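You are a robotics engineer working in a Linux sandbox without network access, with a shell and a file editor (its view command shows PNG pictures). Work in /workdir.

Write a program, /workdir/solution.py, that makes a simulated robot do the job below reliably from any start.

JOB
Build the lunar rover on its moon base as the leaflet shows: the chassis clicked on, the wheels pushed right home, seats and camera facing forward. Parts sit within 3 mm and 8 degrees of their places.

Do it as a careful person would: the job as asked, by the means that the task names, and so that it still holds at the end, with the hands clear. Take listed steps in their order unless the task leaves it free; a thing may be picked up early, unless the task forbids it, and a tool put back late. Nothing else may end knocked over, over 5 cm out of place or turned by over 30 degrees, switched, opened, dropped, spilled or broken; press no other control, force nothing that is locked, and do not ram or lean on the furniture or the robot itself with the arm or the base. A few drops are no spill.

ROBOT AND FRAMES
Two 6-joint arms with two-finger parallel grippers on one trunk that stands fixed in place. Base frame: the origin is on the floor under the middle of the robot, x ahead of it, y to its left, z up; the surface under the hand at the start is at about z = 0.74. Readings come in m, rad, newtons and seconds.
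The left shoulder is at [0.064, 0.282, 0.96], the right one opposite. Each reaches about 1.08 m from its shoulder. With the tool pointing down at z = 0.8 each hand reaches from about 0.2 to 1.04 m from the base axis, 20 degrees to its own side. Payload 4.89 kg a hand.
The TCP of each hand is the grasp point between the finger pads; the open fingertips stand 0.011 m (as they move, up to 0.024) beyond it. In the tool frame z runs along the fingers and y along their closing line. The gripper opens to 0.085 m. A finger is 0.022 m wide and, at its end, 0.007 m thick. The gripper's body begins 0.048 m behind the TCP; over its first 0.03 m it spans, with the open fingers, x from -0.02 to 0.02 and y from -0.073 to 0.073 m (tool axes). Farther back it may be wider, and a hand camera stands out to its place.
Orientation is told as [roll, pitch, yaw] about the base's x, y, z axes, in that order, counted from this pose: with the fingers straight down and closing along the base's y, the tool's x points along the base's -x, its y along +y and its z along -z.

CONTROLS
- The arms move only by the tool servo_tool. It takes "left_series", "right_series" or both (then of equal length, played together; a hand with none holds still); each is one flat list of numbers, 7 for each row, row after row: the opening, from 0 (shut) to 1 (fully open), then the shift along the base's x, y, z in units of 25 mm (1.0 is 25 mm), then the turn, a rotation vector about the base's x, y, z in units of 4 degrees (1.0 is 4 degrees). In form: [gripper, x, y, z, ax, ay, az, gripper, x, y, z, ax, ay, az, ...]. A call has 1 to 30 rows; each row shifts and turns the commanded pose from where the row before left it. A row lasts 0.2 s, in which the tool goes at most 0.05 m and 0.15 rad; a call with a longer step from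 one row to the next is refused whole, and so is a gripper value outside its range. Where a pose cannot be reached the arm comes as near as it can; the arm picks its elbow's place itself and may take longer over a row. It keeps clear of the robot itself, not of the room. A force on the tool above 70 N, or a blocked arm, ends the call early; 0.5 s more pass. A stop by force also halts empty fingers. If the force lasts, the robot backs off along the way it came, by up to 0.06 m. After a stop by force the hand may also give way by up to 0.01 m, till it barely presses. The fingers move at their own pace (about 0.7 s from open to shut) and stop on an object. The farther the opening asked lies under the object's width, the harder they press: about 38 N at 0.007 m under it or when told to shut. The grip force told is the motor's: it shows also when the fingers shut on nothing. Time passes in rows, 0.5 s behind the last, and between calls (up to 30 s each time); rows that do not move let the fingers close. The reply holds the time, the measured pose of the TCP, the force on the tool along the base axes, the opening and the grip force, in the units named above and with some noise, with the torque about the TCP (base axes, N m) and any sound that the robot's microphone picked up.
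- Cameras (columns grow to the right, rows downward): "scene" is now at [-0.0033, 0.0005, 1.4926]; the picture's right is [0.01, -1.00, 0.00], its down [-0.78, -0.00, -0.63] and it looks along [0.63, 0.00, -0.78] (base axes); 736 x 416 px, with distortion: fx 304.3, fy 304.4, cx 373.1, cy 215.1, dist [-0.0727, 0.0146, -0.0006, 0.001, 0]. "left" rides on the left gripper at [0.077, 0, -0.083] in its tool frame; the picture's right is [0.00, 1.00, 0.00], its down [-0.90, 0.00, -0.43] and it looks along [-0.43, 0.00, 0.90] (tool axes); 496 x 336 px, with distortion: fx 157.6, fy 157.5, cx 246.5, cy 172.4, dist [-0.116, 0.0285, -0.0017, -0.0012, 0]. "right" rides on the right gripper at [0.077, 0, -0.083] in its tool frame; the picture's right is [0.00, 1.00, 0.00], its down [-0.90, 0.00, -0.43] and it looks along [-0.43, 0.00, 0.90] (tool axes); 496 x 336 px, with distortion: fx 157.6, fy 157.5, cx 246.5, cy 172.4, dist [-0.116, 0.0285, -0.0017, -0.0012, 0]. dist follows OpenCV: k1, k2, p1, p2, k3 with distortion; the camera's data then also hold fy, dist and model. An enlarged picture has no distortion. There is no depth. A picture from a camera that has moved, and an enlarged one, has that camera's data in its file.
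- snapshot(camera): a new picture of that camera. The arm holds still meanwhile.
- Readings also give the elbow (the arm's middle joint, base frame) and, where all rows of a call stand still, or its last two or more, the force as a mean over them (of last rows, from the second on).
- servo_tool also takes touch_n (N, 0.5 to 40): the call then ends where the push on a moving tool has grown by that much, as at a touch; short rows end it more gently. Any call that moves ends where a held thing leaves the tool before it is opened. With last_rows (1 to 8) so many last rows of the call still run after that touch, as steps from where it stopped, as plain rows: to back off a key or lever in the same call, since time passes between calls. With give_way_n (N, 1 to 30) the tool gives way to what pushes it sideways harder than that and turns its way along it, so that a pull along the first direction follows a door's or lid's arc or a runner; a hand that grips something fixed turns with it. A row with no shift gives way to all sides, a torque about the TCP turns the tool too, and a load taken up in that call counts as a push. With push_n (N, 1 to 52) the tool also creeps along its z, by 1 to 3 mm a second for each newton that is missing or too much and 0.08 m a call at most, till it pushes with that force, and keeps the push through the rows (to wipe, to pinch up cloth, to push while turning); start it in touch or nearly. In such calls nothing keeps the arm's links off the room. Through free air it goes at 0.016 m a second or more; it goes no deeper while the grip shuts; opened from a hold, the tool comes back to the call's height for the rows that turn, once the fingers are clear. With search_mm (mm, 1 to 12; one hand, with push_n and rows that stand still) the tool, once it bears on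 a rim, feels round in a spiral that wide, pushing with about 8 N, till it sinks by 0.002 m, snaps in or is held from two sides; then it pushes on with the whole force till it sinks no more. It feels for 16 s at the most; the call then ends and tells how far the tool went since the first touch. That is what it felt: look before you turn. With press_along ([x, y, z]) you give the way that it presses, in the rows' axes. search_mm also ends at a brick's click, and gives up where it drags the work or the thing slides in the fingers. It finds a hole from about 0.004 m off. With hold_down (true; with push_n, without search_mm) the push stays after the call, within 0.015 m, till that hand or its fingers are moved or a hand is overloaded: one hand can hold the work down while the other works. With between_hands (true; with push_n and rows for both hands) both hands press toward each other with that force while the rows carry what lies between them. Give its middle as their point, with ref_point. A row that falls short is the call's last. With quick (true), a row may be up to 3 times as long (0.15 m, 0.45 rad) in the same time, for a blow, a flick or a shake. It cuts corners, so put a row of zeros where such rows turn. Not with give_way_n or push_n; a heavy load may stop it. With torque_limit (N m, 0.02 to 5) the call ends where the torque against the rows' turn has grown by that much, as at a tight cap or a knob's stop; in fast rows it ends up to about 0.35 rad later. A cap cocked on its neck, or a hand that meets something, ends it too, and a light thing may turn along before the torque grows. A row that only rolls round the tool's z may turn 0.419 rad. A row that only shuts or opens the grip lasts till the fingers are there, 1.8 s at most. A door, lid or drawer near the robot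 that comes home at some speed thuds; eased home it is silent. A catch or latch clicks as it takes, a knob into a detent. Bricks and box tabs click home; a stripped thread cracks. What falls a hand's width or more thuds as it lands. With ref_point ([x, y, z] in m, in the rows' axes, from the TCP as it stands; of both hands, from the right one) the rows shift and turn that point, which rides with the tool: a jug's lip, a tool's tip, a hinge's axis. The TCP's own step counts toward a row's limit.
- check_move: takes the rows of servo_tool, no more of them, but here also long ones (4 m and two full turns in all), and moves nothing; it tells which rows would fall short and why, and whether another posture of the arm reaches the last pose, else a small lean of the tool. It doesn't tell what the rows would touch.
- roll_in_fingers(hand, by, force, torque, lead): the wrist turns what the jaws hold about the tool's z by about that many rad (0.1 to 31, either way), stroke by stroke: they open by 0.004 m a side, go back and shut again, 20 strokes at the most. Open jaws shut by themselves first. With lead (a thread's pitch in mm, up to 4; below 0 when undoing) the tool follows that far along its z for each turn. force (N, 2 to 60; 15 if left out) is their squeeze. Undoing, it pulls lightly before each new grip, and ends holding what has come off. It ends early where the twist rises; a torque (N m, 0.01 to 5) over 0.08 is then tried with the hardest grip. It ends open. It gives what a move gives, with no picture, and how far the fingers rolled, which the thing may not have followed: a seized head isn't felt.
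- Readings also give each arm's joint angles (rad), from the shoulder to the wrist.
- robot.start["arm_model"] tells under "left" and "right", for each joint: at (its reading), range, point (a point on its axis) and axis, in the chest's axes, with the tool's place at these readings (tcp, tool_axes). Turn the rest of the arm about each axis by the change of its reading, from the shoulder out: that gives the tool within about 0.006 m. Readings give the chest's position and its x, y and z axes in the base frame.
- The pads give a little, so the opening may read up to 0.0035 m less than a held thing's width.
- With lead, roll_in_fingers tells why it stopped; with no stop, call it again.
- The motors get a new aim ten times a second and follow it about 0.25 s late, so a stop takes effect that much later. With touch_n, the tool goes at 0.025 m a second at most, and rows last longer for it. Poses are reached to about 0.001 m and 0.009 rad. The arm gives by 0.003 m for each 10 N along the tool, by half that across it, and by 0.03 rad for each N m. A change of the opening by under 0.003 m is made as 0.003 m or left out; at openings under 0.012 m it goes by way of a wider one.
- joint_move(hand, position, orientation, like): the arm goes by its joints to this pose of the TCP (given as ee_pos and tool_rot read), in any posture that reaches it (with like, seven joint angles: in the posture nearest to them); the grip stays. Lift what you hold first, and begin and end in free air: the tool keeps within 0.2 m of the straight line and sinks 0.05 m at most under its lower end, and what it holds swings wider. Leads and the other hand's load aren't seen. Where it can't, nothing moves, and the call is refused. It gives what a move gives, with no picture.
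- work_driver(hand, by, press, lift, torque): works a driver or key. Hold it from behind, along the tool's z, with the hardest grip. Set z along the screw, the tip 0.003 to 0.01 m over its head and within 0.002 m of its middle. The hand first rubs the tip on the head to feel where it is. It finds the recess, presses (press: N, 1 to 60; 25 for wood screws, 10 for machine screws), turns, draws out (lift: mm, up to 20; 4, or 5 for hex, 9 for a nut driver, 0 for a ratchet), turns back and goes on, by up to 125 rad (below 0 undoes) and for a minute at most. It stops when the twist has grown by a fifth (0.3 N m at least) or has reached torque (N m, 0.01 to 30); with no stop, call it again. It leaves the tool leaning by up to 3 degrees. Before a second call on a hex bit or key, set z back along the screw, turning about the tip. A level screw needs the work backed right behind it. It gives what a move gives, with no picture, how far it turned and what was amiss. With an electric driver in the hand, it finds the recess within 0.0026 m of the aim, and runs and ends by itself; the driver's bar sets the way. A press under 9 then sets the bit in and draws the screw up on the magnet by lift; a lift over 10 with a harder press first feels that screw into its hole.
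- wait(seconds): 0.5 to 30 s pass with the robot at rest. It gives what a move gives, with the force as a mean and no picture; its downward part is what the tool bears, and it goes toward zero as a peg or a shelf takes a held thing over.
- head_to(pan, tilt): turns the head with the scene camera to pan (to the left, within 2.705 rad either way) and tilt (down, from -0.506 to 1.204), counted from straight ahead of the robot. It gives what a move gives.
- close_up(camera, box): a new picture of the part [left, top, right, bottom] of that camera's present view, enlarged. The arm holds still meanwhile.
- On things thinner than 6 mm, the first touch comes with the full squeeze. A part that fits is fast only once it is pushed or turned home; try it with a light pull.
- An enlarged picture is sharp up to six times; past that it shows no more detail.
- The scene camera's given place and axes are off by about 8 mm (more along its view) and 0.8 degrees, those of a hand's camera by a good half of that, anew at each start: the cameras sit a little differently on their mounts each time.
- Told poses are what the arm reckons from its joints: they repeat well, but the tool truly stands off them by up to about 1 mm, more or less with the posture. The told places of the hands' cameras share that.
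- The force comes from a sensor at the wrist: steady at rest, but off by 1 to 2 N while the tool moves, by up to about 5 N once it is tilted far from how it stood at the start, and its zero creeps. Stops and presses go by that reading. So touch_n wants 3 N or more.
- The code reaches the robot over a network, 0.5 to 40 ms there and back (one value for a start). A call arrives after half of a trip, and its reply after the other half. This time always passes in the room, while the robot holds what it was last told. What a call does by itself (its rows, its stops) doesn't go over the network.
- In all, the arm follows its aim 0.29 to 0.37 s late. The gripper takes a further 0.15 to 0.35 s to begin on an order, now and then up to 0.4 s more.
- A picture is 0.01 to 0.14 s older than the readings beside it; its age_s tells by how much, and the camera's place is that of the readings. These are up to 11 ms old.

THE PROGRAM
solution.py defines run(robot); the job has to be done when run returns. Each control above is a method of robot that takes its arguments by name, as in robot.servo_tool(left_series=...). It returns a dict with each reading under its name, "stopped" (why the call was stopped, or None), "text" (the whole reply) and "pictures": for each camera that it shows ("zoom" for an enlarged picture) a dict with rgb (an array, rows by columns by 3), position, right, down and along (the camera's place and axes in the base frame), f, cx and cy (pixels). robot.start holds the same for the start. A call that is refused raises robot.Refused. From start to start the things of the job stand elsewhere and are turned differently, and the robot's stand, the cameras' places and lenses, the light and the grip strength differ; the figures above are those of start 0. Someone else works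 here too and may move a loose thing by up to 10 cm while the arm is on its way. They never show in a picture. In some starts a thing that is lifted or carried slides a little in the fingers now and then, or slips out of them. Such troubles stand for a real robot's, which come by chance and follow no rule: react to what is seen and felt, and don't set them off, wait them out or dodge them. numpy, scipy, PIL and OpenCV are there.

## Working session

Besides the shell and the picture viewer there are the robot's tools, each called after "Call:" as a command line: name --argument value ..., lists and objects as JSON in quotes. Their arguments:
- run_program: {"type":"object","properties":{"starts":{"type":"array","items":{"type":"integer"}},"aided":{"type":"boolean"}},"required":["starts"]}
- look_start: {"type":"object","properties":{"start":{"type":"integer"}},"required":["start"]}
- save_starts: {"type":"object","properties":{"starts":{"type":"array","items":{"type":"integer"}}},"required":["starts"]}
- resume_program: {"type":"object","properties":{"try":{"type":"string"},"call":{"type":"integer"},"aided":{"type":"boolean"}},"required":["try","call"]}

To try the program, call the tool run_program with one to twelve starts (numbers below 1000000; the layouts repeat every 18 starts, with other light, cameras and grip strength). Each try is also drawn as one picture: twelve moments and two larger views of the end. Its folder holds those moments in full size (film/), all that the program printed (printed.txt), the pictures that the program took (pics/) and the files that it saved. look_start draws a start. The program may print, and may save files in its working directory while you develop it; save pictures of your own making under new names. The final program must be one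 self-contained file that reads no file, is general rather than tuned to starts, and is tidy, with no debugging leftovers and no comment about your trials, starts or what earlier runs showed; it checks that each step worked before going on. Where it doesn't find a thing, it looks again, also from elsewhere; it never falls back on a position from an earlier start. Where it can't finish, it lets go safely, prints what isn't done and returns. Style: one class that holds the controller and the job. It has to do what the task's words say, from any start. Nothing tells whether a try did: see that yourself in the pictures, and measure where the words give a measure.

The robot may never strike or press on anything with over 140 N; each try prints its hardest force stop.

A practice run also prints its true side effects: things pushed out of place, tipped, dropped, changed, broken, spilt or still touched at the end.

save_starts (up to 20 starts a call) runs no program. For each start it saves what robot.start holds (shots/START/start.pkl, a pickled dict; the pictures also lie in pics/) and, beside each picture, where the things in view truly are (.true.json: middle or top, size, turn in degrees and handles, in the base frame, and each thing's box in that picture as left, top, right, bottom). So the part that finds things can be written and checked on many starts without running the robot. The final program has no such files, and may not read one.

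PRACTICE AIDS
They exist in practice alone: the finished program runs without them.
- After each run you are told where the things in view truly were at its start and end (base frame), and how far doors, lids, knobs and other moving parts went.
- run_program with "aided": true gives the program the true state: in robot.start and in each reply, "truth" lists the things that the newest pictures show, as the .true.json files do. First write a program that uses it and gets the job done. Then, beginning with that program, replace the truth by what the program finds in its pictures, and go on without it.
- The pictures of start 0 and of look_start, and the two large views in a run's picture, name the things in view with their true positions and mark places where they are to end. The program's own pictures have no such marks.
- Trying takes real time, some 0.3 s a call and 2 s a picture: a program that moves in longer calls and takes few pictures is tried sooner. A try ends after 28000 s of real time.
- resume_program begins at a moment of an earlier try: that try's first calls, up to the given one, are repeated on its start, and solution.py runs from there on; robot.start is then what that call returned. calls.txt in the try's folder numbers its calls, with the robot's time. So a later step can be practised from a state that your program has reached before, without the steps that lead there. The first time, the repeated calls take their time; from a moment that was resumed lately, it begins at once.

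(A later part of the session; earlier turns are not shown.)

```bash
cd /workdir/dev; sed -n 1,330p job.py
```

```text
from see import *

# ---------------------------------------------------------------- the controller and the job

PARKED = {side: pose(DOWN, (0.4, 0.52 * side, 1.15)) for side in SIDES}
PROBES = [(0, 0), (2, 0), (-2, 0), (0, 2), (0, -2), (2, 2), (-2, -2), (2, -2), (-2, 2), (4, 0), (-4, 0)]
NEARBY = 0.035 * np.array([(x, y, 0) for x in range(-3, 4) for y in range(-3, 4) if x * x + y * y < 12])


class RoverBuilder:
    """Builds the rover step by step: it finds each part, grips it gently, pushes it home and checks its place."""

    TRIES = 8

    class Setback(Exception):
        """A step didn't work; a new look and a new try may mend it."""

    class NoView(Setback):
        """There is no room for a hand to look at a point in the way asked."""

    def __init__(self, robot):
        self.robot, self.now = robot, robot.start
        self.hands = {side: self.new_hand(name, side) for name, side in (("left", 1), ("right", -1))}
        self.scene_mount = np.eye(4)
        self.mat = self.base = self.leaflet = self.bench = self.table = None
        self.parts = [Record(kind=step.kind, model=MODELS[step.kind], at=None, last=None, views=[], step=None,
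                             merit=0, bar=0, tried=[], moves=0) for step in STEPS]
        self.mistaken = {kind: [] for kind in SEEN}
        self.calibrated = self.clicked = False

    def new_hand(self, name, side):
        hand = Record(name=name, side=side, opening=OPEN, mount=np.eye(4), lens=self.now["pictures"][name], load=None)
        hand.aim = self.tool(hand)
        hand.eye = inv(hand.aim) @ as_view(hand.lens).told
        return hand

    # ------------------------------------------------------------ what is known

    def built(self):
        return [part for part in self.parts if part.step]

    def rover(self):
        return [self.base, *self.built()]

    def loose(self):
        return [part for part in self.parts if part.at is not None and not part.step]

    def missing(self, kind):
        return [part for part in self.parts if part.at is None and part.kind == kind]

    def open_steps(self):
        return [step for step in STEPS if not any(part.step is step for part in self.parts)]

    def things(self, but=None):
        """All that is known to stand on the table."""
        held = [hand.load for hand in self.hands.values()]
        return [thing for thing in (self.mat, self.base, self.leaflet, *self.parts)
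                if thing and thing.at is not None and not any(thing is other for other in (but, *held))]

    def room(self, but=None):
        return surroundings(self.things(but))

    def way_on(self, step):
        return self.base.at[:3, :3] @ step.way

    def move_rover(self, change):
        for thing in self.rover():
            thing.at = change @ thing.at

    def lose(self, part):
        part.last = part.last if part.at is None else centre(part)
        part.at, part.views, part.step = None, [], None

    def disown(self, part):
        """Notes that what was taken for this part is something else."""
        self.mistaken[part.kind].append(centre(part))
        self.lose(part)

    # ------------------------------------------------------------ moving

    def tool(self, hand):
        rot = Rotation.from_euler("xyz", self.now[hand.name + "_tool_rot"]).as_matrix() @ DOWN
        return pose(rot, self.now[hand.name + "_ee_pos"])

    def holds(self, hand):
        return self.now[hand.name + "_finger_force"] > 6 and self.now[hand.name + "_width"] > hand.opening - 1.5 * MM

    def play(self, hand, poses, **options):
        """Leads the tool through these poses, one to a row; tells why it stopped early, if it did."""
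        for first in range(0, len(poses), 30):
            chunk = np.r_[[hand.aim], poses[first:first + 30]]
            self.now = self.robot.servo_tool(**{hand.name + "_series": rows(chunk, hand.opening)}, **options)
            sounds = self.now["text"].partition("heard:")[2]
            self.clicked = "snap" in sounds or self.clicked and "pop" not in sounds
            tool = self.tool(hand)
            ahead, turned = differences(tool, chunk[-1])
            hand.aim = pose(turn(np.clip(turned, -0.005, 0.005)) @ tool[:3, :3],
                            tool[:3, 3] + np.clip(ahead, -0.6 * MM, 0.6 * MM))
            if hand.load and not self.holds(hand):
                part, hand.load = hand.load, None
                part.at = tool @ hand.held
                self.lose(part)
                raise self.Setback(f"the {part.kind} slipped out of the fingers")
            if self.now["stopped"]:
                return self.now["stopped"]
        return None

    def move(self, hand, *stations, slack=3 * MM):
        """Goes through the stations in free air and comes to rest at the last, within the slack."""
        for way in (stations, stations[-1:], stations[-1:]):
            if stop := self.play(hand, np.r_[route(hand.side, [hand.aim, *way]), [way[-1]]]):
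                raise self.Setback(stop)
            missing, turned = (np.abs(d).max() for d in differences(self.tool(hand), way[-1]))
            if missing < 0.8 * MM and turned < 0.008:
                return
        if missing > slack or turned > 10 * slack:
            raise self.Setback(f"the {hand.name} arm falls short of its aim")

    def feel(self, hand, goal, stride, newtons=5, **options):
        """Goes straight toward the goal; tells whether it met something."""
        return bool(self.play(hand, route(hand.side, [hand.aim, goal], stride), touch_n=newtons, **options))

    def reach(self, hand, goal, stride):
        """Feels its way to the goal, once more after a touch; tells whether it got there."""
        return not (self.feel(hand, goal, stride) and self.feel(hand, goal, stride / 2))

    def grip(self, hand, opening):
        if opening != hand.opening:
            hand.opening = opening
            self.play(hand, [hand.aim])

    def travel(self, hand, goal, slack=3 * MM):
        """Goes to a pose over the things on the table, with the other hand out of the way."""
        other = self.hands[-hand.side]
        if not np.allclose(goal, PARKED[hand.side]):
            self.park(other)
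        solids = gripper(hand.opening)
        if hand.load:
            points = carry(hand.held, hand.load.model.points) / MM
            solids.append(box(*zip(points.min(0), points.max(0))))
        stations = passage(self.room(), hand.side, solids, hand.aim, goal) if self.base else [goal]
        self.move(hand, *stations, slack=slack)

    def park(self, hand):
        if np.linalg.norm((hand.aim - PARKED[hand.side])[:3, 3]) > 0.01:
            self.travel(hand, PARKED[hand.side])

    def back_off(self, hand):
        """Opens a little from what is between the fingers, and draws back along them."""
        if hand.load:
            hand.load.at, hand.load.views, hand.load = self.tool(hand) @ hand.held, [], None
        if self.holds(hand):
            self.grip(hand, max(hand.opening + SQUEEZE, self.now[hand.name + "_width"]) + RELEASE_SPARE)
        self.move(hand, hand.aim @ shift(0, 0, -0.045))

    # ------------------------------------------------------------ looking

    def snap(self, hand, point, half_size):
        """An enlarged view of the hand's camera round the point."""
        tool = self.tool(hand)
        direction = carry(inv(tool @ hand.eye @ hand.mount), point[None])[0]
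        frame_box = zoom_box(hand.lens, direction, half_size / np.linalg.norm(direction))
        view = as_view(self.robot.close_up(camera=hand.name, box=frame_box)["pictures"]["zoom"], hand.mount)
        hand.eye += 0.1 * (inv(tool) @ view.told - hand.eye)
        view.tool = view.told @ inv(hand.eye)
        view.hand = [(Record(hulls=[planes(s) for s in fingers(hand.opening)], solids=[]), view.tool)]
        return view

    def closely(self, hand, part):
        return self.snap(hand, centre(part), max(0.045, 2.2 * part.model.size))

    def screen(self, views, things):
        """Tells the views that the fingers and these things may hide something."""
        for view in views:
            view.screens = view.hand + [(t.model, t.at) for t in things
                                        if t.kind != "mat" and shows(view, carry(t.at, t.model.rough.points)).any()]
        return views

    def look(self, hand, point, bearing, dip, distance, half_size):
        """Brings the hand's camera to look at the point, and takes a view."""
        goal = viewpoint(self.room(), hand, point, bearing, dip, distance)
        if goal is None:
            raise self.NoView(f"the {hand.name} hand can't get a view of {point.round(2)}")
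        self.travel(hand, goal, slack=0.03)
        return self.snap(hand, point, half_size)

    def hand_near(self, point):
        return self.hands[1 if point[1] > 0 else -1]

    def scene(self, pan=0.0):
        """A sharp view of the table from the head, with the arms out of the way."""
        for hand in self.hands.values():
            self.park(hand)
        self.now = self.robot.head_to(pan=pan, tilt=0.92)
        lens = self.robot.start["pictures"]["scene"]
        middle, scale = np.array([lens["cx"], lens["cy"]] * 2), lens["f"] / 300
        boxes = [middle + scale * np.array([u - 66, v - 37, u + 66, v + 37])
                 for v in (-62, -2, 58) for u in (-165, -55, 55, 165)]
        tiles = [self.robot.close_up(camera="scene", box=[round(c) for c in b])["pictures"]["zoom"] for b in boxes]
        view = as_view(mosaic(tiles), self.scene_mount)
        view.hand = []
        return view

    def still_there(self, thing, view):
        """Whether a view of the scene shows a thing where it is thought to be."""
        self.screen([view], self.things(but=thing))
        at = fit(thing.model, thing.at, [view], [thing.model.grain, 0.6 * MM], LEVEL)[0]
        return apart(thing.kind, at, thing.at)[0] < 5 * MM and merit(thing.model, at, [view], 0.5 * MM)[0] > 0.45

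    def find_stage(self, view):
        """Finds the mat, the table round it, the leaflet and the base in a view of the scene; tells whether it did."""
        seen = level(view, np.array([0.6, 0, TABLE]), MODELS["mat"].grain)
        pixels = np.argwhere(cues(seen)[8 + CHANNELS.index("mat")].T > 150)
        if len(pixels) < 100:
            return False
        middle = hit_plane(seen, np.median(pixels, 0), TABLE + MAT)
        mat, _ = find_flat("mat", postures([EZ], 3)[60:], *self.screen([view], []), [middle], 0.2, TABLE)
        mat = mat if self.calibrated else gauge(view, mat)
        self.mat = Record(kind="mat", model=MODELS["mat"], at=mat, woodwork=woodwork(view, mat))
        table = np.array([(x, y, -MAT) for x in SIDES for y in (-table_edge(view, mat), 0.33)])
        self.bench, self.table = (carry(mat, table * [half, 1, 1]) for half in (0.56, WALLS + 0.02))
        behind = carry(mat, np.array([(x, 0.27, 0.125) for x in (-0.2, 0, 0.2)]))
        leaflet, score = find_flat("leaflet", LEAFLET_TURNS, view, behind, 0.15, TABLE)
        self.leaflet = Record(kind="leaflet", model=MODELS["leaflet"], at=leaflet) if score > 0.5 else self.leaflet
        if self.calibrated and self.still_there(self.base, view):
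            return True
        places = [*spots(MODELS["base"], *self.screen([view], []), TABLE + MAT, self.bench)[:3], middle]
        places += [centre(self.base)] if self.base else []
        base, score = find_flat("base", postures([EZ], 6, 180), view, places, 0.05, TABLE + MAT)
        if score < 0.45 or not over(self.mat, base[:3, 3]):
            return False
        self.base = self.base or Record(kind="base", model=MODELS["base"], at=base)
        base = base @ pose(turn(np.pi * EZ * (base[:3, 0] @ self.base.at[:3, 0] < 0)))
        way, turned = apart("base", base, self.base.at)
        if way > 4 * MM or turned > 2:
            self.move_rover(base @ inv(self.base.at))
        return True

    def calibrate_hand(self, hand):
        """Finds how the hand's camera sits on its mount, and with it the base's exact place and way round."""
        model, point = self.base.model, centre(self.base)
        views = [self.look(hand, point, bearing * hand.side, dip, distance, 0.175)
                 for bearing, dip, distance in ((-70, 72, 0.3), (0, 55, 0.27), (70, 72, 0.3), (0, 85, 0.23))]
        score, hand.mount, at = hand_eye(self.screen(views, []), point)
        if score < 0.6:
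            raise self.Setback(f"the {hand.name} camera doesn't show the base clearly")
        posts = self.snap(hand, carry(at, model.middle[None])[0], 0.045)
        ways_round = at @ pose(postures([EZ], 180))
        self.base.at = ways_round[support(model, ways_round, [posts], 0).argmax()]

    def calibrate_scene(self, view):
        """Makes the head's camera agree with the hands' about the base, bit by bit; tells whether it does."""
        model, at = self.base.model, self.base.at
        seen, _ = find_flat("base", at[None, :3, :3], view, [centre(self.base)], 0.08, TABLE + MAT)
        (way, turned), mat = differences(at, seen), self.mat.at
        for rest in np.linspace(1, 0, 2 + int(np.linalg.norm(np.r_[way, 0.2 * turned]) / (2 * MM))):
            base = pose(turn(rest * turned) @ at[:3, :3], at[:3, 3] + rest * way)
            things = [(model, base, 0 * ANYHOW), (self.mat.model, mat, LEVEL)]
            mount, (_, mat) = calibrate([view], things, [MM], SCENE_DOUBT)
        if merit(model, at, [view], 0.5 * MM)[0] > 0.65:
            self.scene_mount, self.calibrated = mount, True
        return self.calibrated

    def calibrate_cameras(self, view):
        """Calibrates all cameras on the base and finds the stage anew in the head's view; tells whether it did."""
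        for hand in self.hands.values():
            self.calibrate_hand(hand)
        return self.calibrate_scene(view) and self.find_stage(view)

    def survey(self, needed=()):
        """Looks the table over from the head: forgets the loose parts that have left their places, and finds them."""
        for pan in (0.0, 0.3, -0.3, 0.15, -0.15):
            view = self.scene(pan)
            if self.find_stage(view) and (self.calibrated or self.calibrate_cameras(view)):
                break
        else:
            raise self.Setback("the head's camera doesn't show the base clearly")
        for part in self.loose():
            if not over(self.base, centre(part)) and not self.still_there(part, view):
                self.lose(part)
        self.spot(view, needed, self.bench)

    def spot(self, view, needed, region):
        """Looks in a view for the parts whose places aren't known, and hardest for the kinds that are needed."""
        room, tried, found = self.room(), {kind: [] for kind in SEEN}, {kind: [] for kind in SEEN}
        for kinds, ease, extra in ((SEEN, 0, 2), (SEEN, 0.06, 6), (needed, 0.18, 12)):
            for kind in filter(self.missing, kinds):
                model, missing = MODELS[kind], self.missing(kind)
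                self.screen([view], self.things())
                points = list(spots(model, view, TABLE + MAT, region)[:len(missing) + extra])
                if kinds is needed:
                    points += [point for part in missing if part.last is not None for point in part.last + NEARBY]
                for point in points:
                    floor = ground(room, point)
                    point = hit_plane(view, project(view, point)[0], floor + model.middle[2])
                    if shows(view, point) and not beside(point, tried[kind], 0.5 * model.size):
                        tried[kind].append(point)
                        found[kind].append(locate(room, kind, [view], point, max(model.size, 0.02), [floor]))
                for sighting in sorted(found[kind], key=lambda sighting: -sighting.merit):
                    taken = self.mistaken[kind] + [centre(part) for part in self.loose()]
                    vacant = not (beside(centre(sighting), taken, 0.022) or clashes(sighting, self.rover()))
                    if missing and vacant and within(region, centre(sighting)) and sighting.merit > SEEN[kind] - ease:
                        part = missing.pop()
                        part.at, part.bar = sighting.at, SEEN[kind] - 0.08 if kinds is needed else 0

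    def examine(self, part):
        """Looks at a loose part closely; tells whether it is there, about where it was thought to be."""
        point, room, views = centre(part), self.room(but=part), []
        hand, on_base = self.hand_near(point), over(self.base, point)
        floors, guesses = [ground(room, point) - 2 * MM], [part.at]
        if on_base:
            homes = [self.base.at @ step.home for step in self.open_steps() if step.kind == part.kind]
            floors = [*(ground(room, point) + MM * np.arange(0, 65, 16)), homes[0][2, 3]]
            guesses += homes
        for bearing, dip in ((-45, 57), (45, 57), (0, 40), (110, 55), (-110, 55)):
            try:
                views.append(self.look(hand, point, bearing * hand.side, dip, 0.22, max(0.06, 2.2 * part.model.size)))
            except self.NoView:
                continue
            except self.Setback:
                self.disown(part)
                raise
            if len(views) > 1:
                self.screen(views, self.things(but=part))
                found = locate(room, part.kind, views, point, 0.03 if on_base else 0.02, floors, guesses)
                if found.merit < 0.35 or found.lead > 0.07:
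                    break
        if len(views) < 2:
            self.disown(part)
            return False
```

```bash
cd /workdir/dev; sed -n 330,650p job.py
```

```text
            return False
        rivals = [locate(room, kind, views, point, 0.025, floors[:1]).merit for kind in LOOKALIKES.get(part.kind, [])
                  if found.merit < 0.75 and any(step.kind == kind for step in self.open_steps())]
        for view in views:
            view.levels.clear()
        certain = self.rover() + [other for other in self.loose() if other is not part and other.views]
        if found.merit < max(0.45, SEEN[part.kind] - 0.17, part.bar, *rivals) or clashes(found, certain):
            self.disown(part)
            return False
        part.at, part.views, part.merit, part.bar = found.at, views, found.merit, 0
        return True

    def searches(self, step):
        """Looks for a step's part in ever more thorough ways, pausing after each."""
        kind, home = step.kind, self.base.at @ step.home
        for part in self.missing(kind):
            if part.last is not None and beside(part.last, [home[:3, 3]], 0.04):
                part.at = home
        yield
        for _ in range(3):
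            self.survey([kind])
            yield
        for part in self.loose():
            if not part.views:
                self.examine(part)
        self.mistaken[kind].clear()
        self.survey([kind])
        yield
        last = [part.last for part in self.missing(kind) if part.last is not None]
        tiles = carry(self.mat.at, flat_grid(0.5, 0.2, 0.25))
        for point, bearing in [*itertools.product([*last, centre(self.base)], (-80, 80)), *zip(tiles, [0] * 8)]:
            with contextlib.suppress(self.NoView):
                view = self.look(self.hand_near(point), np.r_[point[:2], TABLE], bearing, 70, 0.3, 0.14)
                self.spot(view, [kind], self.table)
            yield
        for pan in (-0.5, 0.5, -0.6, 0.6):
            self.spot(self.scene(pan), [kind], self.table)
            yield

    def find(self, step):
        """The loose part, examined, that is to go on in this step."""
        for _ in self.searches(step):
            home = (self.base.at @ step.home)[:3, 3]
            for part in sorted(self.loose(), key=lambda part: np.linalg.norm(centre(part) - home)):
                if part.kind == step.kind and (part.views or self.examine(part)):
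                    return part
        raise self.Setback(f"the {step.kind} can't be found")

    def sight_rover(self, views, point):
        """Corrects the rover's place by these views."""
        model = assembly(self.rover(), point)
        changes = np.concatenate([fit(model, np.eye(4), views, MM * np.array(grains), LEVEL)
                                  for grains in ([0.5], [1, 0.5], [2.5, 1, 0.5])])
        scores = support(model, changes, views, 0.5 * MM)
        if scores.max() < 0.45:
            raise self.Setback("the rover isn't where it was")
        moved = np.linalg.norm(carry(changes, point[None])[:, 0] - point, axis=1)
        self.move_rover(changes[np.argmax(scores - 12 * moved)])

    def sight_load(self, hand):
        """Finds how the part sits in the fingers now, and where the rover stands from it."""
        model = hand.load.model
        point = carry(self.tool(hand) @ hand.held, model.middle[None])[0] - 0.008 * EZ
        near, wide = (self.snap(hand, point, half_size) for half_size in (max(0.04, 2 * model.size), 0.115))
        at = in_fingers(model, near.tool @ hand.held, *self.screen([near], self.built()))
        if at is None:
            raise self.Setback(f"the {hand.load.kind} sits wrongly in the fingers")
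        hand.held = inv(near.tool) @ at
        self.sight_rover(self.screen([near, wide], [Record(kind=hand.load.kind, model=model, at=at)]), point)

    def in_place(self, part, step, views):
        """Whether the views show a part at a step's home."""
        self.screen(views, self.things(but=part))
        return seated(part, self.base.at @ step.home, self.way_on(step), views)

    def review(self):
        """Looks the rover over, and counts as loose again what isn't in its place."""
        point = carry(self.base.at, 0.06 * EZ[None])[0]
        hand = self.hand_near(point)
        views = [self.look(hand, point, bearing, dip, 0.25, 0.12) for bearing, dip in ((-70, 55), (0, 85), (70, 55))]
        self.sight_rover(self.screen(views, []), point)
        for step in STEPS[:0:-1]:
            for part in self.built():
                if part.step is step and not any(p.step.on == step.name for p in self.built()):
                    part.step = step if self.in_place(part, step, views) else None

    # ------------------------------------------------------------ handling

    def take(self, part, way):
        """Grips a part gently, as planned, and lifts it."""
        hand, model = self.hands[way.side], part.model
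        part.tried.append(way.held)
        self.grip(hand, way.width + PICK_SPARE)
        self.travel(hand, way.pick @ shift(0, 0, -0.05))
        views, part.views = self.screen([*part.views, self.closely(hand, part)], self.things(but=part)), []
        at = settle(self.room(but=part), part.kind, fit(model, part.at, views, [MM, 0.5 * MM])[0])
        at, score = realign(model, at, views[-1], 0.2)
        if apart(part.kind, at, part.at)[0] > 4 * MM or score < 0.35:
            raise self.Setback(f"the {part.kind} isn't where it was")
        pick, part.at = at @ inv(part.at) @ way.pick, at
        if not (self.reach(hand, pick @ shift(0, 0, -0.045), 4 * MM) and self.reach(hand, pick, 3 * MM)):
            raise self.Setback(f"the fingers met something on the way to the {part.kind}")
        self.move(hand, pick)
        self.grip(hand, way.width - SQUEEZE)
        if not self.holds(hand) or self.now[hand.name + "_width"] > way.width + 2 * MM:
            raise self.Setback(f"the fingers didn't close on the {part.kind}")
        view, = self.screen([self.closely(hand, part)], self.things(but=part))
        part.at = view.tool @ shift((inv(view.tool) @ pick)[:3, 3] * [1, 0, 1]) @ way.held
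        at, score = realign(model, part.at, view, 0.2)
        hand.load, hand.held = part, inv(view.tool) @ (at if score > 0.4 else part.at)
        self.lift(hand)

    def lift(self, hand):
        """Lifts the held part a little, off its peg or axle if it is on one; lets go of it if it is caught."""
        part = hand.load
        for step in STEPS:
            distance, turned = apart(part.kind, self.tool(hand) @ hand.held, self.base.at @ step.home)
            if step.kind == part.kind and distance < step.depth + 4 * MM and turned < 20:
                self.draw_off(hand, step)
        if self.feel(hand, shift(0, 0, 0.015) @ hand.aim, 5 * MM, 10):
            self.back_off(hand)
            raise self.Setback(f"the {part.kind} is caught")

    def draw_off(self, hand, step):
        """Draws the held part back till it is clear of its peg or axle; lets go of it if it sticks."""
        for _ in range(5):
            left = step.depth + 4 * MM - self.short(hand, step)
            clear = shift(-left * self.way_on(step)) @ hand.aim
            if left < MM or not self.feel(hand, clear, 2 * MM, 7, give_way_n=2):
                return
        self.back_off(hand)
        raise self.Setback(f"the {step.name} sticks")

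    def put_down(self, hand, goal=None):
        """Lowers the held part onto the mat, to the goal pose or else just as it is held, and lets go."""
        if goal is None:
            at = self.tool(hand) @ hand.held
            goal = resting(hand.load.model, at[None, :3, :3], free_spot(self.room(), hand.load.model, at))[0]
        tool = goal @ inv(hand.held)
        self.travel(hand, shift(0, 0, 0.025) @ tool)
        self.feel(hand, shift(0, 0, -0.01) @ tool, 2 * MM, 4)
        self.back_off(hand)

    def nudge(self, part, way):
        """Slides a part gently along the ground with shut fingertips."""
        hand = self.hands[way.side]
        self.grip(hand, 0.0)
        self.travel(hand, way.tool @ shift(0, 0, -0.05))
        part.at, part.views = shift(0.6 * way.slide) @ part.at, []
        if way.on_top and self.feel(hand, shift(0, 0, -6 * MM) @ way.tool, 1.5 * MM, 3):
            slide = route(hand.side, [hand.aim, shift(way.slide) @ hand.aim], 3 * MM)
            self.play(hand, np.r_[[hand.aim] * 3, slide], push_n=2.5, press_along=[0, 0, -1])
        elif not way.on_top and self.reach(hand, way.tool, 3 * MM):
            self.feel(hand, shift(way.slide) @ way.tool, 3 * MM)
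        self.back_off(hand)

    def push_on(self, hand, step, home):
        """Brings the held part to its peg or axle and pushes it home (a pose in the base's frame)."""
        def aim(short, aside=(0, 0)):
            way = self.way_on(step)
            tool = shift(-short * way) @ self.base.at @ home @ inv(hand.held)
            first = unit(np.cross(way, tool[:3, 1]))
            return shift(MM * (aside[0] * first + aside[1] * np.cross(way, first))) @ tool

        self.travel(hand, shift(0, 0, 0.04) @ aim(step.depth + 4 * MM))
        self.sight_load(hand)
        self.move(hand, shift(0, 0, 0.035) @ aim(step.depth + 4 * MM))
        if not self.reach(hand, aim(step.depth + 4 * MM), 4 * MM):
            raise self.Setback(f"the {step.name} met something on its way to the rover")
        for aside in PROBES:
            self.sight_load(hand)
            self.move(hand, aim(step.depth + 2.5 * MM, aside))
            if self.push(hand, step):
                return
            self.draw_off(hand, step)
        raise self.Setback(f"the {step.name} doesn't go home")

    def offset(self, hand, step):
        """The way from the held part to its home."""
        return (self.base.at @ step.home - self.tool(hand) @ hand.held)[:3, 3]

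    def short(self, hand, step):
        """How far the held part still has to go along its peg or axle."""
        return self.offset(hand, step) @ self.way_on(step)

    def push(self, hand, step):
        """Pushes the held part on, yielding sideways, till it goes no farther; tells whether it is home."""
        way = self.way_on(step)
        if not self.feel(hand, shift((self.short(hand, step) + 5 * MM) * way) @ hand.aim, 1.2 * MM, 4.5):
            return False
        for _ in range(6):
            before = self.short(hand, step)
            self.play(hand, [hand.aim] * 12, push_n=6.5, press_along=way.tolist(), give_way_n=1)
            if np.linalg.norm(np.cross(self.offset(hand, step), way)) > 6 * MM:
                return False
            if not -step.slack < self.short(hand, step) < before - 0.4 * MM:
                break
        return abs(self.short(hand, step)) < step.slack

    def click(self, hand):
        """Presses the chassis down with shut fingers till it clicks onto the base."""
        top, spots_x = (0.052, (-0.008, 0.03)) if len(self.built()) <= 5 else (0.082, (-0.026,))
        self.grip(hand, 0.0)
        for x, newtons in itertools.product(spots_x, (30, 45)):
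            tools = self.base.at @ pose(postures([EZ], 180) @ DOWN, (x, 0, top + fingertip(0)))
            tool = tools[np.abs(roll(hand.side, tools)).argmin()]
            self.travel(hand, shift(0, 0, 0.02) @ tool)
            if self.feel(hand, shift(0, 0, -0.035) @ tool, 3 * MM):
                self.play(hand, [hand.aim] * 8, push_n=newtons)
                self.clicked |= newtons > 40 and abs((self.tool(hand) - tool)[2, 3]) < 2.5 * MM
            self.move(hand, shift(0, 0, 0.045) @ tool)
            if self.clicked:
                return
        raise self.Setback("the chassis doesn't click")

    # ------------------------------------------------------------ the job

    def make_handy(self, part, room, must):
        """Lays a part down afresh or, if it must, slides it into the open; tells whether it did."""
        if part.moves > 7:
            return False
        if ways := layings(room, part):
            self.take(part, ways[0])
            self.put_down(self.hands[ways[0].side], ways[0].goal)
        elif must and part.merit > 0.58 and (ways := nudges(room, part)):
            self.nudge(part, ways[0])
        else:
            return False
        part.tried.clear()
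        part.moves += 1
        return True

    def build(self, step):
        """Puts a step's part on the rover, or first moves it so that it can be taken in a way that fits there."""
        part, home = self.find(step), self.base.at @ step.home
        if apart(part.kind, part.at, home)[0] < 6 * MM and self.in_place(part, step, part.views):
            part.at, part.views, part.step = home, [], step
            return
        if len(part.tried) > 4:
            part.tried.clear()
            self.disown(part)
            return
        for other in self.loose():
            gap = np.linalg.norm(centre(other) - centre(part)) - 1.6 * (other.model.size + part.model.size)
            if not other.views and gap < 0.03 and not self.examine(other):
                self.survey()
                return
        room = self.room(but=part)
        run_up = -(step.depth + 5 * MM) * self.way_on(step)
        ways = transfers(room, part, equals(part.kind, home), run_up)
        if (not ways or ways[0].cost > 6 and not part.moves) and self.make_handy(part, room, not ways):
            return
        if not ways:
            self.disown(part)
            raise self.Setback(f"the {part.kind} can't be gripped where it lies")
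        hand = self.hands[ways[0].side]
        goal = inv(self.base.at) @ ways[0].goal
        self.take(part, ways[0])
        self.push_on(hand, step, goal)
        self.back_off(hand)
        part.at, part.step = self.base.at @ step.home, step
        try:
            views = self.screen([self.closely(hand, part), self.snap(hand, centre(part), 0.13)], [])
            self.sight_rover(views, centre(part))
            if not self.in_place(part, step, views[:1]):
                raise self.Setback(f"the {step.name} isn't in its place")
        except self.Setback:
            part.step = None
            raise
        part.tried.clear()

    def let_go(self):
        """Puts down what is held, and draws the hands back from what they are near."""
        for hand in self.hands.values():
            if hand.load:
                self.lift(hand)
                self.put_down(hand)
            elif self.base and clearance(self.room(), gripper(hand.opening), hand.aim[None])[0] < 0.012:
                self.back_off(hand)

    def work(self):
        """Goes through the leaflet's steps, and after a setback looks everything over before it goes on."""
        self.let_go()
        self.survey()
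        if self.built() and all(part.at is not None for part in self.parts):
            self.review()
        while True:
            if self.built() and not self.clicked:
                self.click(self.hand_near(centre(self.base)))
            if not self.open_steps():
                break
            self.build(self.open_steps()[0])
        self.review()
        if self.open_steps():
            raise self.Setback(f"the {self.open_steps()[0].name} has left its place")

    def run(self):
        """Works till the rover is built or one step has failed too often; then clears the hands and reports."""
        troubles, setbacks = (self.Setback, self.robot.Refused, ValueError), collections.Counter()
        while self.TRIES not in setbacks.values():
            try:
                self.work()
                break
            except troubles as trouble:
                print("Setback:", trouble)
                setbacks[len(self.built())] += 1
        for _ in range(3):
            with contextlib.suppress(*troubles):
                self.let_go()
                for hand in self.hands.values():
                    self.park(hand)
                break
        undone = [step.name for step in self.open_steps()] + ["the chassis' click"] * (not self.clicked)
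        print("Not done: " + ", ".join(undone) if undone else "The rover is built.")


def run(robot):
    RoverBuilder(robot).run()
```

```bash
cd /workdir/dev; cat models.py; cat tsall.sh; cat scenes.py; ls /tmp/first | wc -l; ls /tmp/sc | wc -l; nproc; free -g
```

```text
from find import *

# ---------------------------------------------------------------- the kit (mm; +x is the rover's rear)

SOCKET = frame(3.3, 6.3, 0, -EZ)
PEGS = [(-86, 0), (-55, 0), (-26, 0), (9, -14.5), (9, 14.5), (52, 0)]
AXLES = (-64.4, 64.4)

MODELS = dict(
    mat=thing([box(400, 160, (-8, 0), "mat")], gap=12),
    leaflet=thing([box(210, (0, 282), (-1, 0), "white")], gap=10),
    base=thing(
        [box(125, 85, (18.6, 19.1), "grey"), box(125, 85, (0, 18.6), sharp=False)]
        + [solid for x, r in ((-30, 4.2), (30, 6.2)) for solid in (
            drum(2, (x, 0), (19.1, 40), 9, "black"), drum(2, (x, 0), (40, 47), r, "grey"),
            drum(2, (x, 0), (47, 48), (r, r - 1), "grey"))], gap=4),
    chassis=thing(
        [box(100, 28, (0, 12), "grey", 0.3), drum(2, (88, 0), (12, 23.5), 3.8, "black")]
        + [box((x - 3, x + 3), (y - 6, y + 6), (12, 19.5), "black") for x, y in PEGS]
        + [drum(1, (x, 6), (-y, y), r, sharp=False) for x in AXLES for y, r in ((34, 5.5), (52.5, 3.3))], gap=3),
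    wheel=thing(
        [drum(2, (0, 0), (-7, 7), 24, "black"), drum(2, (0, 0), (-9, -7), (22.2, 24), "black"),
         drum(2, (0, 0), (7, 9), (24, 22.2), "black"), drum(2, (0, 0), (-9.05, 9.05), 17.7, sharp=False),
         drum(2, (0, 0), (-9.1, 9.1), 8, "red", sharp=False)],
        [line for side in SIDES for r in (17.7, 8) for line in circle(9.1 * side, r)], gap=2.5),
    seat=thing(
        [box(12, 12.5, (0, 12), "navy", 0.3), box((7, 12), 12.5, (12, 39), "navy", 1)],
        SOCKET + [((7, -10, z + e), (7, 10, z + e), -EX) for z in (19, 26, 33) for e in (-1.4, 1.4)]),
    console=thing([box(7, 15, (0, 30), "black", 0.3), box((7, 14.5), 10, (25.1, 29.2), "red", 1)], SOCKET),
    chest=thing(
        [box(13, 18, (0, 20), "orange", 0.3)],
        SOCKET + [line for y in (-13.5, -10.5, 10.5, 13.5) for line in (
            ((-13, y, 20), (13, y, 20), EZ), ((13, y, 0), (13, y, 20), EX), ((-13, y, 0), (-13, y, 20), -EX))]),
    camera=thing(
        [box(7, 10, (0, 23), "white", 0.3), box((-14, 10), 10, (23, 37.7), "white", 0.4),
         drum(0, (0, 30.1), (-23, -14), 6.2, "black")], SOCKET),
    battery=thing([box(16, 19, (0, 22), "gold", 0.3), box(3, 6, (22, 29.5), "black")], SOCKET),
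    roof=thing(
        [box(13, 23, (0, 11), "navy"), box(20, 28, (11, 13.7), "navy", sharp=False), box(20, 28, (13.7, 14.2), "navy")],
        SOCKET + frame(18.4, 26.3, 14.2, EZ),
        fine_lines=[line for i in range(-2, 2) for j in range(-3, 3)
                    for line in cell(9.5 * i + 4.75, 8.9 * j + 4.45, 4.15, 3.85, 14.2)]),
    mast=thing(
        [drum(2, (0, 0), (0, 14), 10, "grey"), drum(2, (0, 0), (14, 18), (10, 6), "grey"),
         drum(2, (0, 0), (18, 62), 6, "grey"), drum(2, (0, 0), (62, 71.5), 3.5, "grey")], circle(0, 4.3)),
    dish=thing(
        [drum(2, (0, 0), (0, 12), 8, "white"), drum(2, (0, 0), (12, 17.2), (8, 24), "white"),
         drum(2, (0, 0), (17.2, 25.7), 24, "white"), drum(2, (0, 0), (25.7, 30.8), (2.3, 1.9), "red")], circle(0, 4)),
)
MODELS["mast"].plain[:] = False  # Its sheen looks like edges.

AROUND = np.c_[np.cos(np.arange(8) * np.pi / 4), np.sin(np.arange(8) * np.pi / 4), np.zeros(8)]
FACES = np.r_[np.eye(3), -np.eye(3)]


def leanings(ups):
    """These axis directions, and each of them leant over in eight ways, as on the mat's edge."""
    return [up + 0.38 * np.roll(way, np.abs(up).argmax() + 1) for up in ups for way in [0 * EZ, *AROUND]]


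def meridian(last):
    return [(np.sin(t), 0, np.cos(t)) for t in np.radians(np.arange(0, last + 1, 10))]


TURNS = dict(
    chassis=postures(leanings([EZ])[:1], 5), wheel=postures(meridian(90), 10), mast=postures(meridian(130), 12),
    dish=postures(meridian(180), 15), **{k: postures(leanings(FACES), 15) for k in ("seat", "console", "camera")},
    **{k: postures(leanings(FACES[[0, 1, 2, 5]]), 15) for k in ("chest", "battery", "roof")})

# The merit at which a part counts as seen from afar; those that a smaller one could be taken for come first.
SEEN = dict(chassis=0.6, dish=0.7, roof=0.58, wheel=0.52, chest=0.62, battery=0.68, camera=0.7, seat=0.63, console=0.64,
            mast=0.68)
LOOKALIKES = dict(seat=["roof"], console=["wheel"], camera=["dish"], battery=["chest"])

LEAFLET_TURNS = postures([EZ], 3)[75:106] @ turn(np.radians(70) * EX)

# The patches by which each part may be pinched: the closing axis, and the box between the pads.
GRIPS = dict(
    chassis=[(1, box(14, 28, (0, 12)))],
    wheel=[(1, box(1, 24, 7))],
    seat=[(axis, box(12, 12.5, (0, 12))) for axis in (0, 1)],
    console=[(1, box(7, 15, (0, 30))), (0, box((-7, 14.7), 9, (25.5, 29)))],
    chest=[(axis, box(13, 18, (0, 20))) for axis in (0, 1)],
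    camera=[(1, box((-12, 9), 10, (18, 38))), (0, box((-23, 10), 4, (26, 34)))],
    battery=[(axis, box(16, 19, (0, 22))) for axis in (0, 1)],
    roof=[(axis, patch) for axis in (0, 1) for patch in (box(20, 28, (11, 14.2)), box(13, 23, (0, 10)))],
    mast=[(1, box(1, 6, (28, 58)))],
    dish=[(1, box(1, 24, (17.2, 25.7)))],
)

# The turns that leave each part the same.
SAME = {kind: pose(postures([EZ], step)) for kind, step in dict(
    base=360, chassis=360, seat=360, console=360, camera=360, chest=180, battery=180, roof=180,
    wheel=15, mast=15, dish=15).items()}
SAME["wheel"] = np.r_[SAME["wheel"], SAME["wheel"] @ pose(turn(np.pi * EY))]


def place(name, kind, at, way=-EZ, depth=7.5, rot=np.eye(3), on=None):
    """Where a part belongs (given from the chassis' foot, kept from the base's), its way on, and how deep it goes."""
    return Record(name=name, kind=kind, home=pose(rot, np.add(at, (0, 0, 40)) * MM), way=way, depth=depth * MM, on=on,
                  slack=(3.6 if way[2] else 2.5) * MM)


STEPS = [
    place("chassis", "chassis", (0, 0, 0), depth=8),
    *[place(f"{end} {hand} wheel", "wheel", (x, 43 * side, 6), -side * EY, 18.5, turn(np.pi / 2 * EX))
      for end, x in zip(("front", "rear"), AXLES) for hand, side in zip(("left", "right"), SIDES)],
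    *[place(f"{hand} seat", "seat", (9, 14.5 * side, 12)) for hand, side in zip(("left", "right"), SIDES)],
    place("console", "console", (-26, 0, 12)),
    place("chest", "chest", (-55, 0, 12)),
    place("camera", "camera", (-86, 0, 12)),
    place("battery", "battery", (52, 0, 12)),
    place("roof", "roof", (52, 0, 34), on="battery"),
    place("mast", "mast", (88, 0, 12), depth=11.5),
    place("dish", "dish", (88, 0, 74), depth=9.5, on="mast"),
]
#!/bin/bash
N=($(ls /tmp/sc | sed 's/.pkl//')); H=$((${#N[@]}/2)); (OMP_NUM_THREADS=1 timeout 570 python ts.py ${N[@]:0:$H} > /tmp/a.txt 2>&1 & OMP_NUM_THREADS=1 timeout 570 python ts.py ${N[@]:$H} > /tmp/b.txt 2>&1; wait); cat /tmp/a.txt /tmp/b.txt
"""collect scene mosaics (+ calibrated mount, truth) of real runs and of the 18-layout dataset -> /tmp/sc/NAME.pkl"""
from job import *
import pickle,glob,json,os,sys
from PIL import Image
from data import kind
os.makedirs('/tmp/sc',exist_ok=True)
class Fake:
    def __init__(s): s.start=pickle.load(open('/workdir/shots/0/start.pkl','rb'))
def builder(): return RoverBuilder(Fake())
def store(name,pic,tr,base=None):
    me=builder(); v=as_view(pic); v.hand=[]
    assert me.find_stage(v),name
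    if base is None:
        t=next(t for t in tr if kind(t)=='base'); base=pose(turn([0,0,np.radians(t['yaw'])]),np.array(t['centre'])-[0,0,.024])
    me.base.at=base; me.calibrate_scene(v)
    pickle.dump((pic,me.scene_mount,base,tr),open(f'/tmp/sc/{name}.pkl','wb')); print(name,end=' ',flush=True)
if __name__=='__main__':
    for L in range(18):
        if not os.path.exists(f'/tmp/sc/L{L}.pkl'): store(f'L{L}',*pickle.load(open(f'/tmp/mosaic{L}.pkl','rb')))
    for d in sorted(glob.glob('/workdir/runs/0*')):
        n=os.path.basename(d)
        if int(n[:3])<18 or n[:3] in('020','021') or os.path.exists(f'/tmp/sc/{n}.pkl') or not os.path.exists(d+'/views.pkl'): continue
        V=pickle.load(open(d+'/views.pkl','rb'))
        tiles=[dict(json.load(open(j)),rgb=np.array(Image.open(j[:-4]+'png').convert('RGB'))) for j in sorted(glob.glob(d+'/pics/*_zoom.json'))[:12]]
        v=next(v for v in V if len(v['things'])>5)
        tr={}
        for u in V[:12]:
            for t in u['truth'] or []: tr.setdefault((t['name'],*np.round(np.array(t['centre'][:2])*50)),t)
        L=int(n.split('start')[1])%18
        store(n,mosaic(tiles),pickle.load(open(f'/tmp/mosaic{L}.pkl','rb'))[1],next(a for k,a,_ in v['things'] if k=='base'))
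81
27
2
               total        used        free      shared  buff/cache   available
Mem:               3           0           3           0           0           3
Swap:              0           0           0
```

```bash
cd /workdir/dev; cat ts.py; cat t36.py | head -40; cat t35.py | head -50; ls /tmp/first | head -90 | tr '\n' ' '; ls ../runs/037_start3017 | head; ls ../runs/037_start3017/pics | wc -l
```

```text
from scenes import *
import job,time
np.set_printoptions(precision=2,suppress=True,linewidth=200)
def go(name,verbose=False):
    pic,mount,base,tr=pickle.load(open(f'/tmp/sc/{name}.pkl','rb'))
    me=builder(); me.base=Record(kind='base',model=MODELS['base'],at=base); me.scene_mount=mount; me.calibrated=True
    v=as_view(pic,mount); v.hand=[]; me.find_stage(v); F=[]
    def loc(*a,**k): F.append(locate(*a,**k)); return F[-1]
    job.locate=loc; t0=time.time(); me.spot(v,[],me.bench); line=f'{name} {len(F)} {time.time()-t0:.0f}s '
    for p in me.parts:
        if p.at is None: line+=f'[{p.kind} MISSING] '; continue
        c=centre(p); t=min([t for t in tr if kind(t)==p.kind],key=lambda t:np.linalg.norm(t['centre']-c)); d=np.linalg.norm(t['centre']-c)*1e3
        s=next((f for f in F if f.at is p.at),None); s=s.merit if s else 0
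        riv=max([(f.merit,f.kind) for f in F if f.kind!=p.kind and np.linalg.norm((centre(f)-c)[:2])<.022],default=(0,''))
        if d>12 or s<.66 or riv[0]>s-.05: line+=f"{p.kind} {s:.2f}{'!!%.0f'%d if d>12 else ''}{f'({riv[1]} {riv[0]:.2f})' if riv[0]>s-.05 else ''} "
    print(line,flush=True)
    if verbose:
        for f in F:
            c=centre(f); t=min(tr,key=lambda t:np.linalg.norm(t['centre']-c)); print(f'   {f.kind} {f.merit:.2f} T{angle(f.at[:3,2],EZ):.0f} on {kind(t)} {np.linalg.norm(t["centre"]-c)*1e3:.0f}') if f.merit>.55 and np.linalg.norm(t['centre']-c)<.04 else 0
    return me,v,F
if __name__=='__main__':
    for n in sys.argv[1:]: go(n,len(sys.argv)==2)
from t33 import *
def hand_mount(run,calls,base):
    get=pics(run); views=[as_view(get(c)) for c in calls]
    mount,(at,)=calibrate(views,[(MODELS['base'],base,LEVEL)],[3*MM,1.5*MM,0],HAND_DOUBT)
    return mount,at,support(MODELS['base'],at,views,0)
if __name__=='__main__':
    run='034_start2025'; base=pose(turn([0,0,np.radians(-88.6)]),[.6927,-.028,.748])
    mount,at,s=hand_mount(run,(29,32,34,36),base); print(mount[:3,3],at[:3,3],s)
    me,v=case_head(run,range(485,497)); room=me.room(); get=pics(run); M=MODELS['mast']
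    hv=[as_view(get(c),mount) for c in (480,482)]
    for p in ([.711,-.254,.783],[.733,-.229,.756]):
        f=locate(room,'mast',hv,np.array(p),.02,[.746]); print(f.merit,centre(f),angle(f.at[:3,2],EZ),f.lead)
    G=np.array([(x,y,0) for x in range(-12,13) for y in range(-12,13)])*MM
    P=shift(G)@f.at; s=merit(M,P,[v],.5*MM); print(s.max(),G[s.argmax()],support(M,P[s.argmax()],[v],.5*MM))
    P=fit(M,P[s.argmax()],[v],[.5*MM],np.diag([1,1,.3,.7,.7,1])); print(merit(M,P,[v],.5*MM),support(M,P,[v],.5*MM))
    S=search(M,TURNS['mast'],v,centre(f),.02,.748,24); print(carry(S,M.middle[None])[:6,0],angle(S[:6,:3,2],EZ),merit(M,S,[v],.7*M.grain).round(2))
    pickle.dump((f.at,mount),open('/tmp/m2025.pkl','wb'))
"""head calibration on all first scenes; args: old|new, extra noise factor, shard"""
from t32 import *
from data import kind
import sys,os
mode,noise,shard=sys.argv[1],float(sys.argv[2]),int(sys.argv[3])
names=sorted(n[:-4] for n in os.listdir('/tmp/first'))[shard::2] if len(sys.argv)<5 else sys.argv[4:]
def cal(me,v):
    try: me.calibrate_scene(v)
    except me.Setback: pass
R=np.random.default_rng(shard)
for n in names:
    pic,tr=pickle.load(open(f'/tmp/first/{n}.pkl','rb'))
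    t=next(t for t in tr if kind(t)=='base'); at=pose(turn([0,0,np.radians(t['yaw'])]),np.array(t['centre'])-[0,0,.024])
    me=builder(); v=as_view(pic); v.hand=[]
    v.told=v.told@pose(turn(R.normal(0,.008*noise,3)),R.normal(0,1,3)*[.005,.005,.012]*noise); v.camera=v.told.copy()
    t0=time.time(); ok=me.find_stage(v)
    if not ok: print(n,'NO STAGE',flush=True); continue
    s0=merit(MODELS['base'],me.base.at,[v],.7*MM)[0]; e0=(me.base.at-at)[:2,3]*1e3
    me.base.at=fit(MODELS['base'],at,[v],[],LEVEL)[0]; cal(me,v); me.calibrated=True; me.base.at=at; me.find_stage(v)
    s=merit(MODELS['base'],at,[v],.5*MM)[0]; m=me.scene_mount
    print(f"{n:14s} first {s0:.2f} {e0.round()} base {s:.2f} mat {merit(MODELS['mat'],me.mat.at,[v],2*MM)[0]:.2f} {merit(MODELS['mat'],me.mat.at,[v],1*MM)[0]:.2f}",(me.mat.at[:2,3]*1e3).round(1),'mount',(m[:3,3]*1e3).round(),(Rotation.from_matrix(m[:3,:3]).as_rotvec()*1e3).round(),f'{time.time()-t0:.0f}s',flush=True)
018_start0.pkl 018_start1.pkl 018_start3.pkl 019_start0.pkl 019_start2.pkl 019_start3.pkl 019_start4.pkl 019_start5.pkl 019_start6.pkl 022_start79.pkl 022_start80.pkl 022_start81.pkl 022_start82.pkl 022_start83.pkl 022_start84.pkl 022_start85.pkl 022_start86.pkl 022_start87.pkl 022_start88.pkl 022_start89.pkl 022_start90.pkl 024_start103.pkl 024_start107.pkl 024_start108.pkl 024_start97.pkl 024_start98.pkl 024_start99.pkl 025_start109.pkl 025_start110.pkl 025_start111.pkl 025_start112.pkl 025_start113.pkl 025_start114.pkl 026_start118.pkl 026_start119.pkl 026_start120.pkl 026_start122.pkl 026_start123.pkl 026_start124.pkl 027_start136.pkl 027_start137.pkl 027_start138.pkl 027_start140.pkl 027_start141.pkl 027_start142.pkl 028_start144.pkl 028_start146.pkl 028_start147.pkl 028_start149.pkl 028_start151.pkl 028_start153.pkl 029_start162.pkl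 029_start164.pkl 029_start165.pkl 029_start167.pkl 029_start170.pkl 029_start175.pkl 034_start2016.pkl 034_start2019.pkl 034_start2023.pkl 034_start2025.pkl 034_start2027.pkl 034_start2033.pkl L0.pkl L1.pkl L10.pkl L11.pkl L12.pkl L13.pkl L14.pkl L15.pkl L16.pkl L17.pkl L2.pkl L3.pkl L4.pkl L5.pkl L6.pkl L7.pkl L8.pkl L9.pkl calls.txt
film
film.png
pics
printed.txt
solution.py
1030
```

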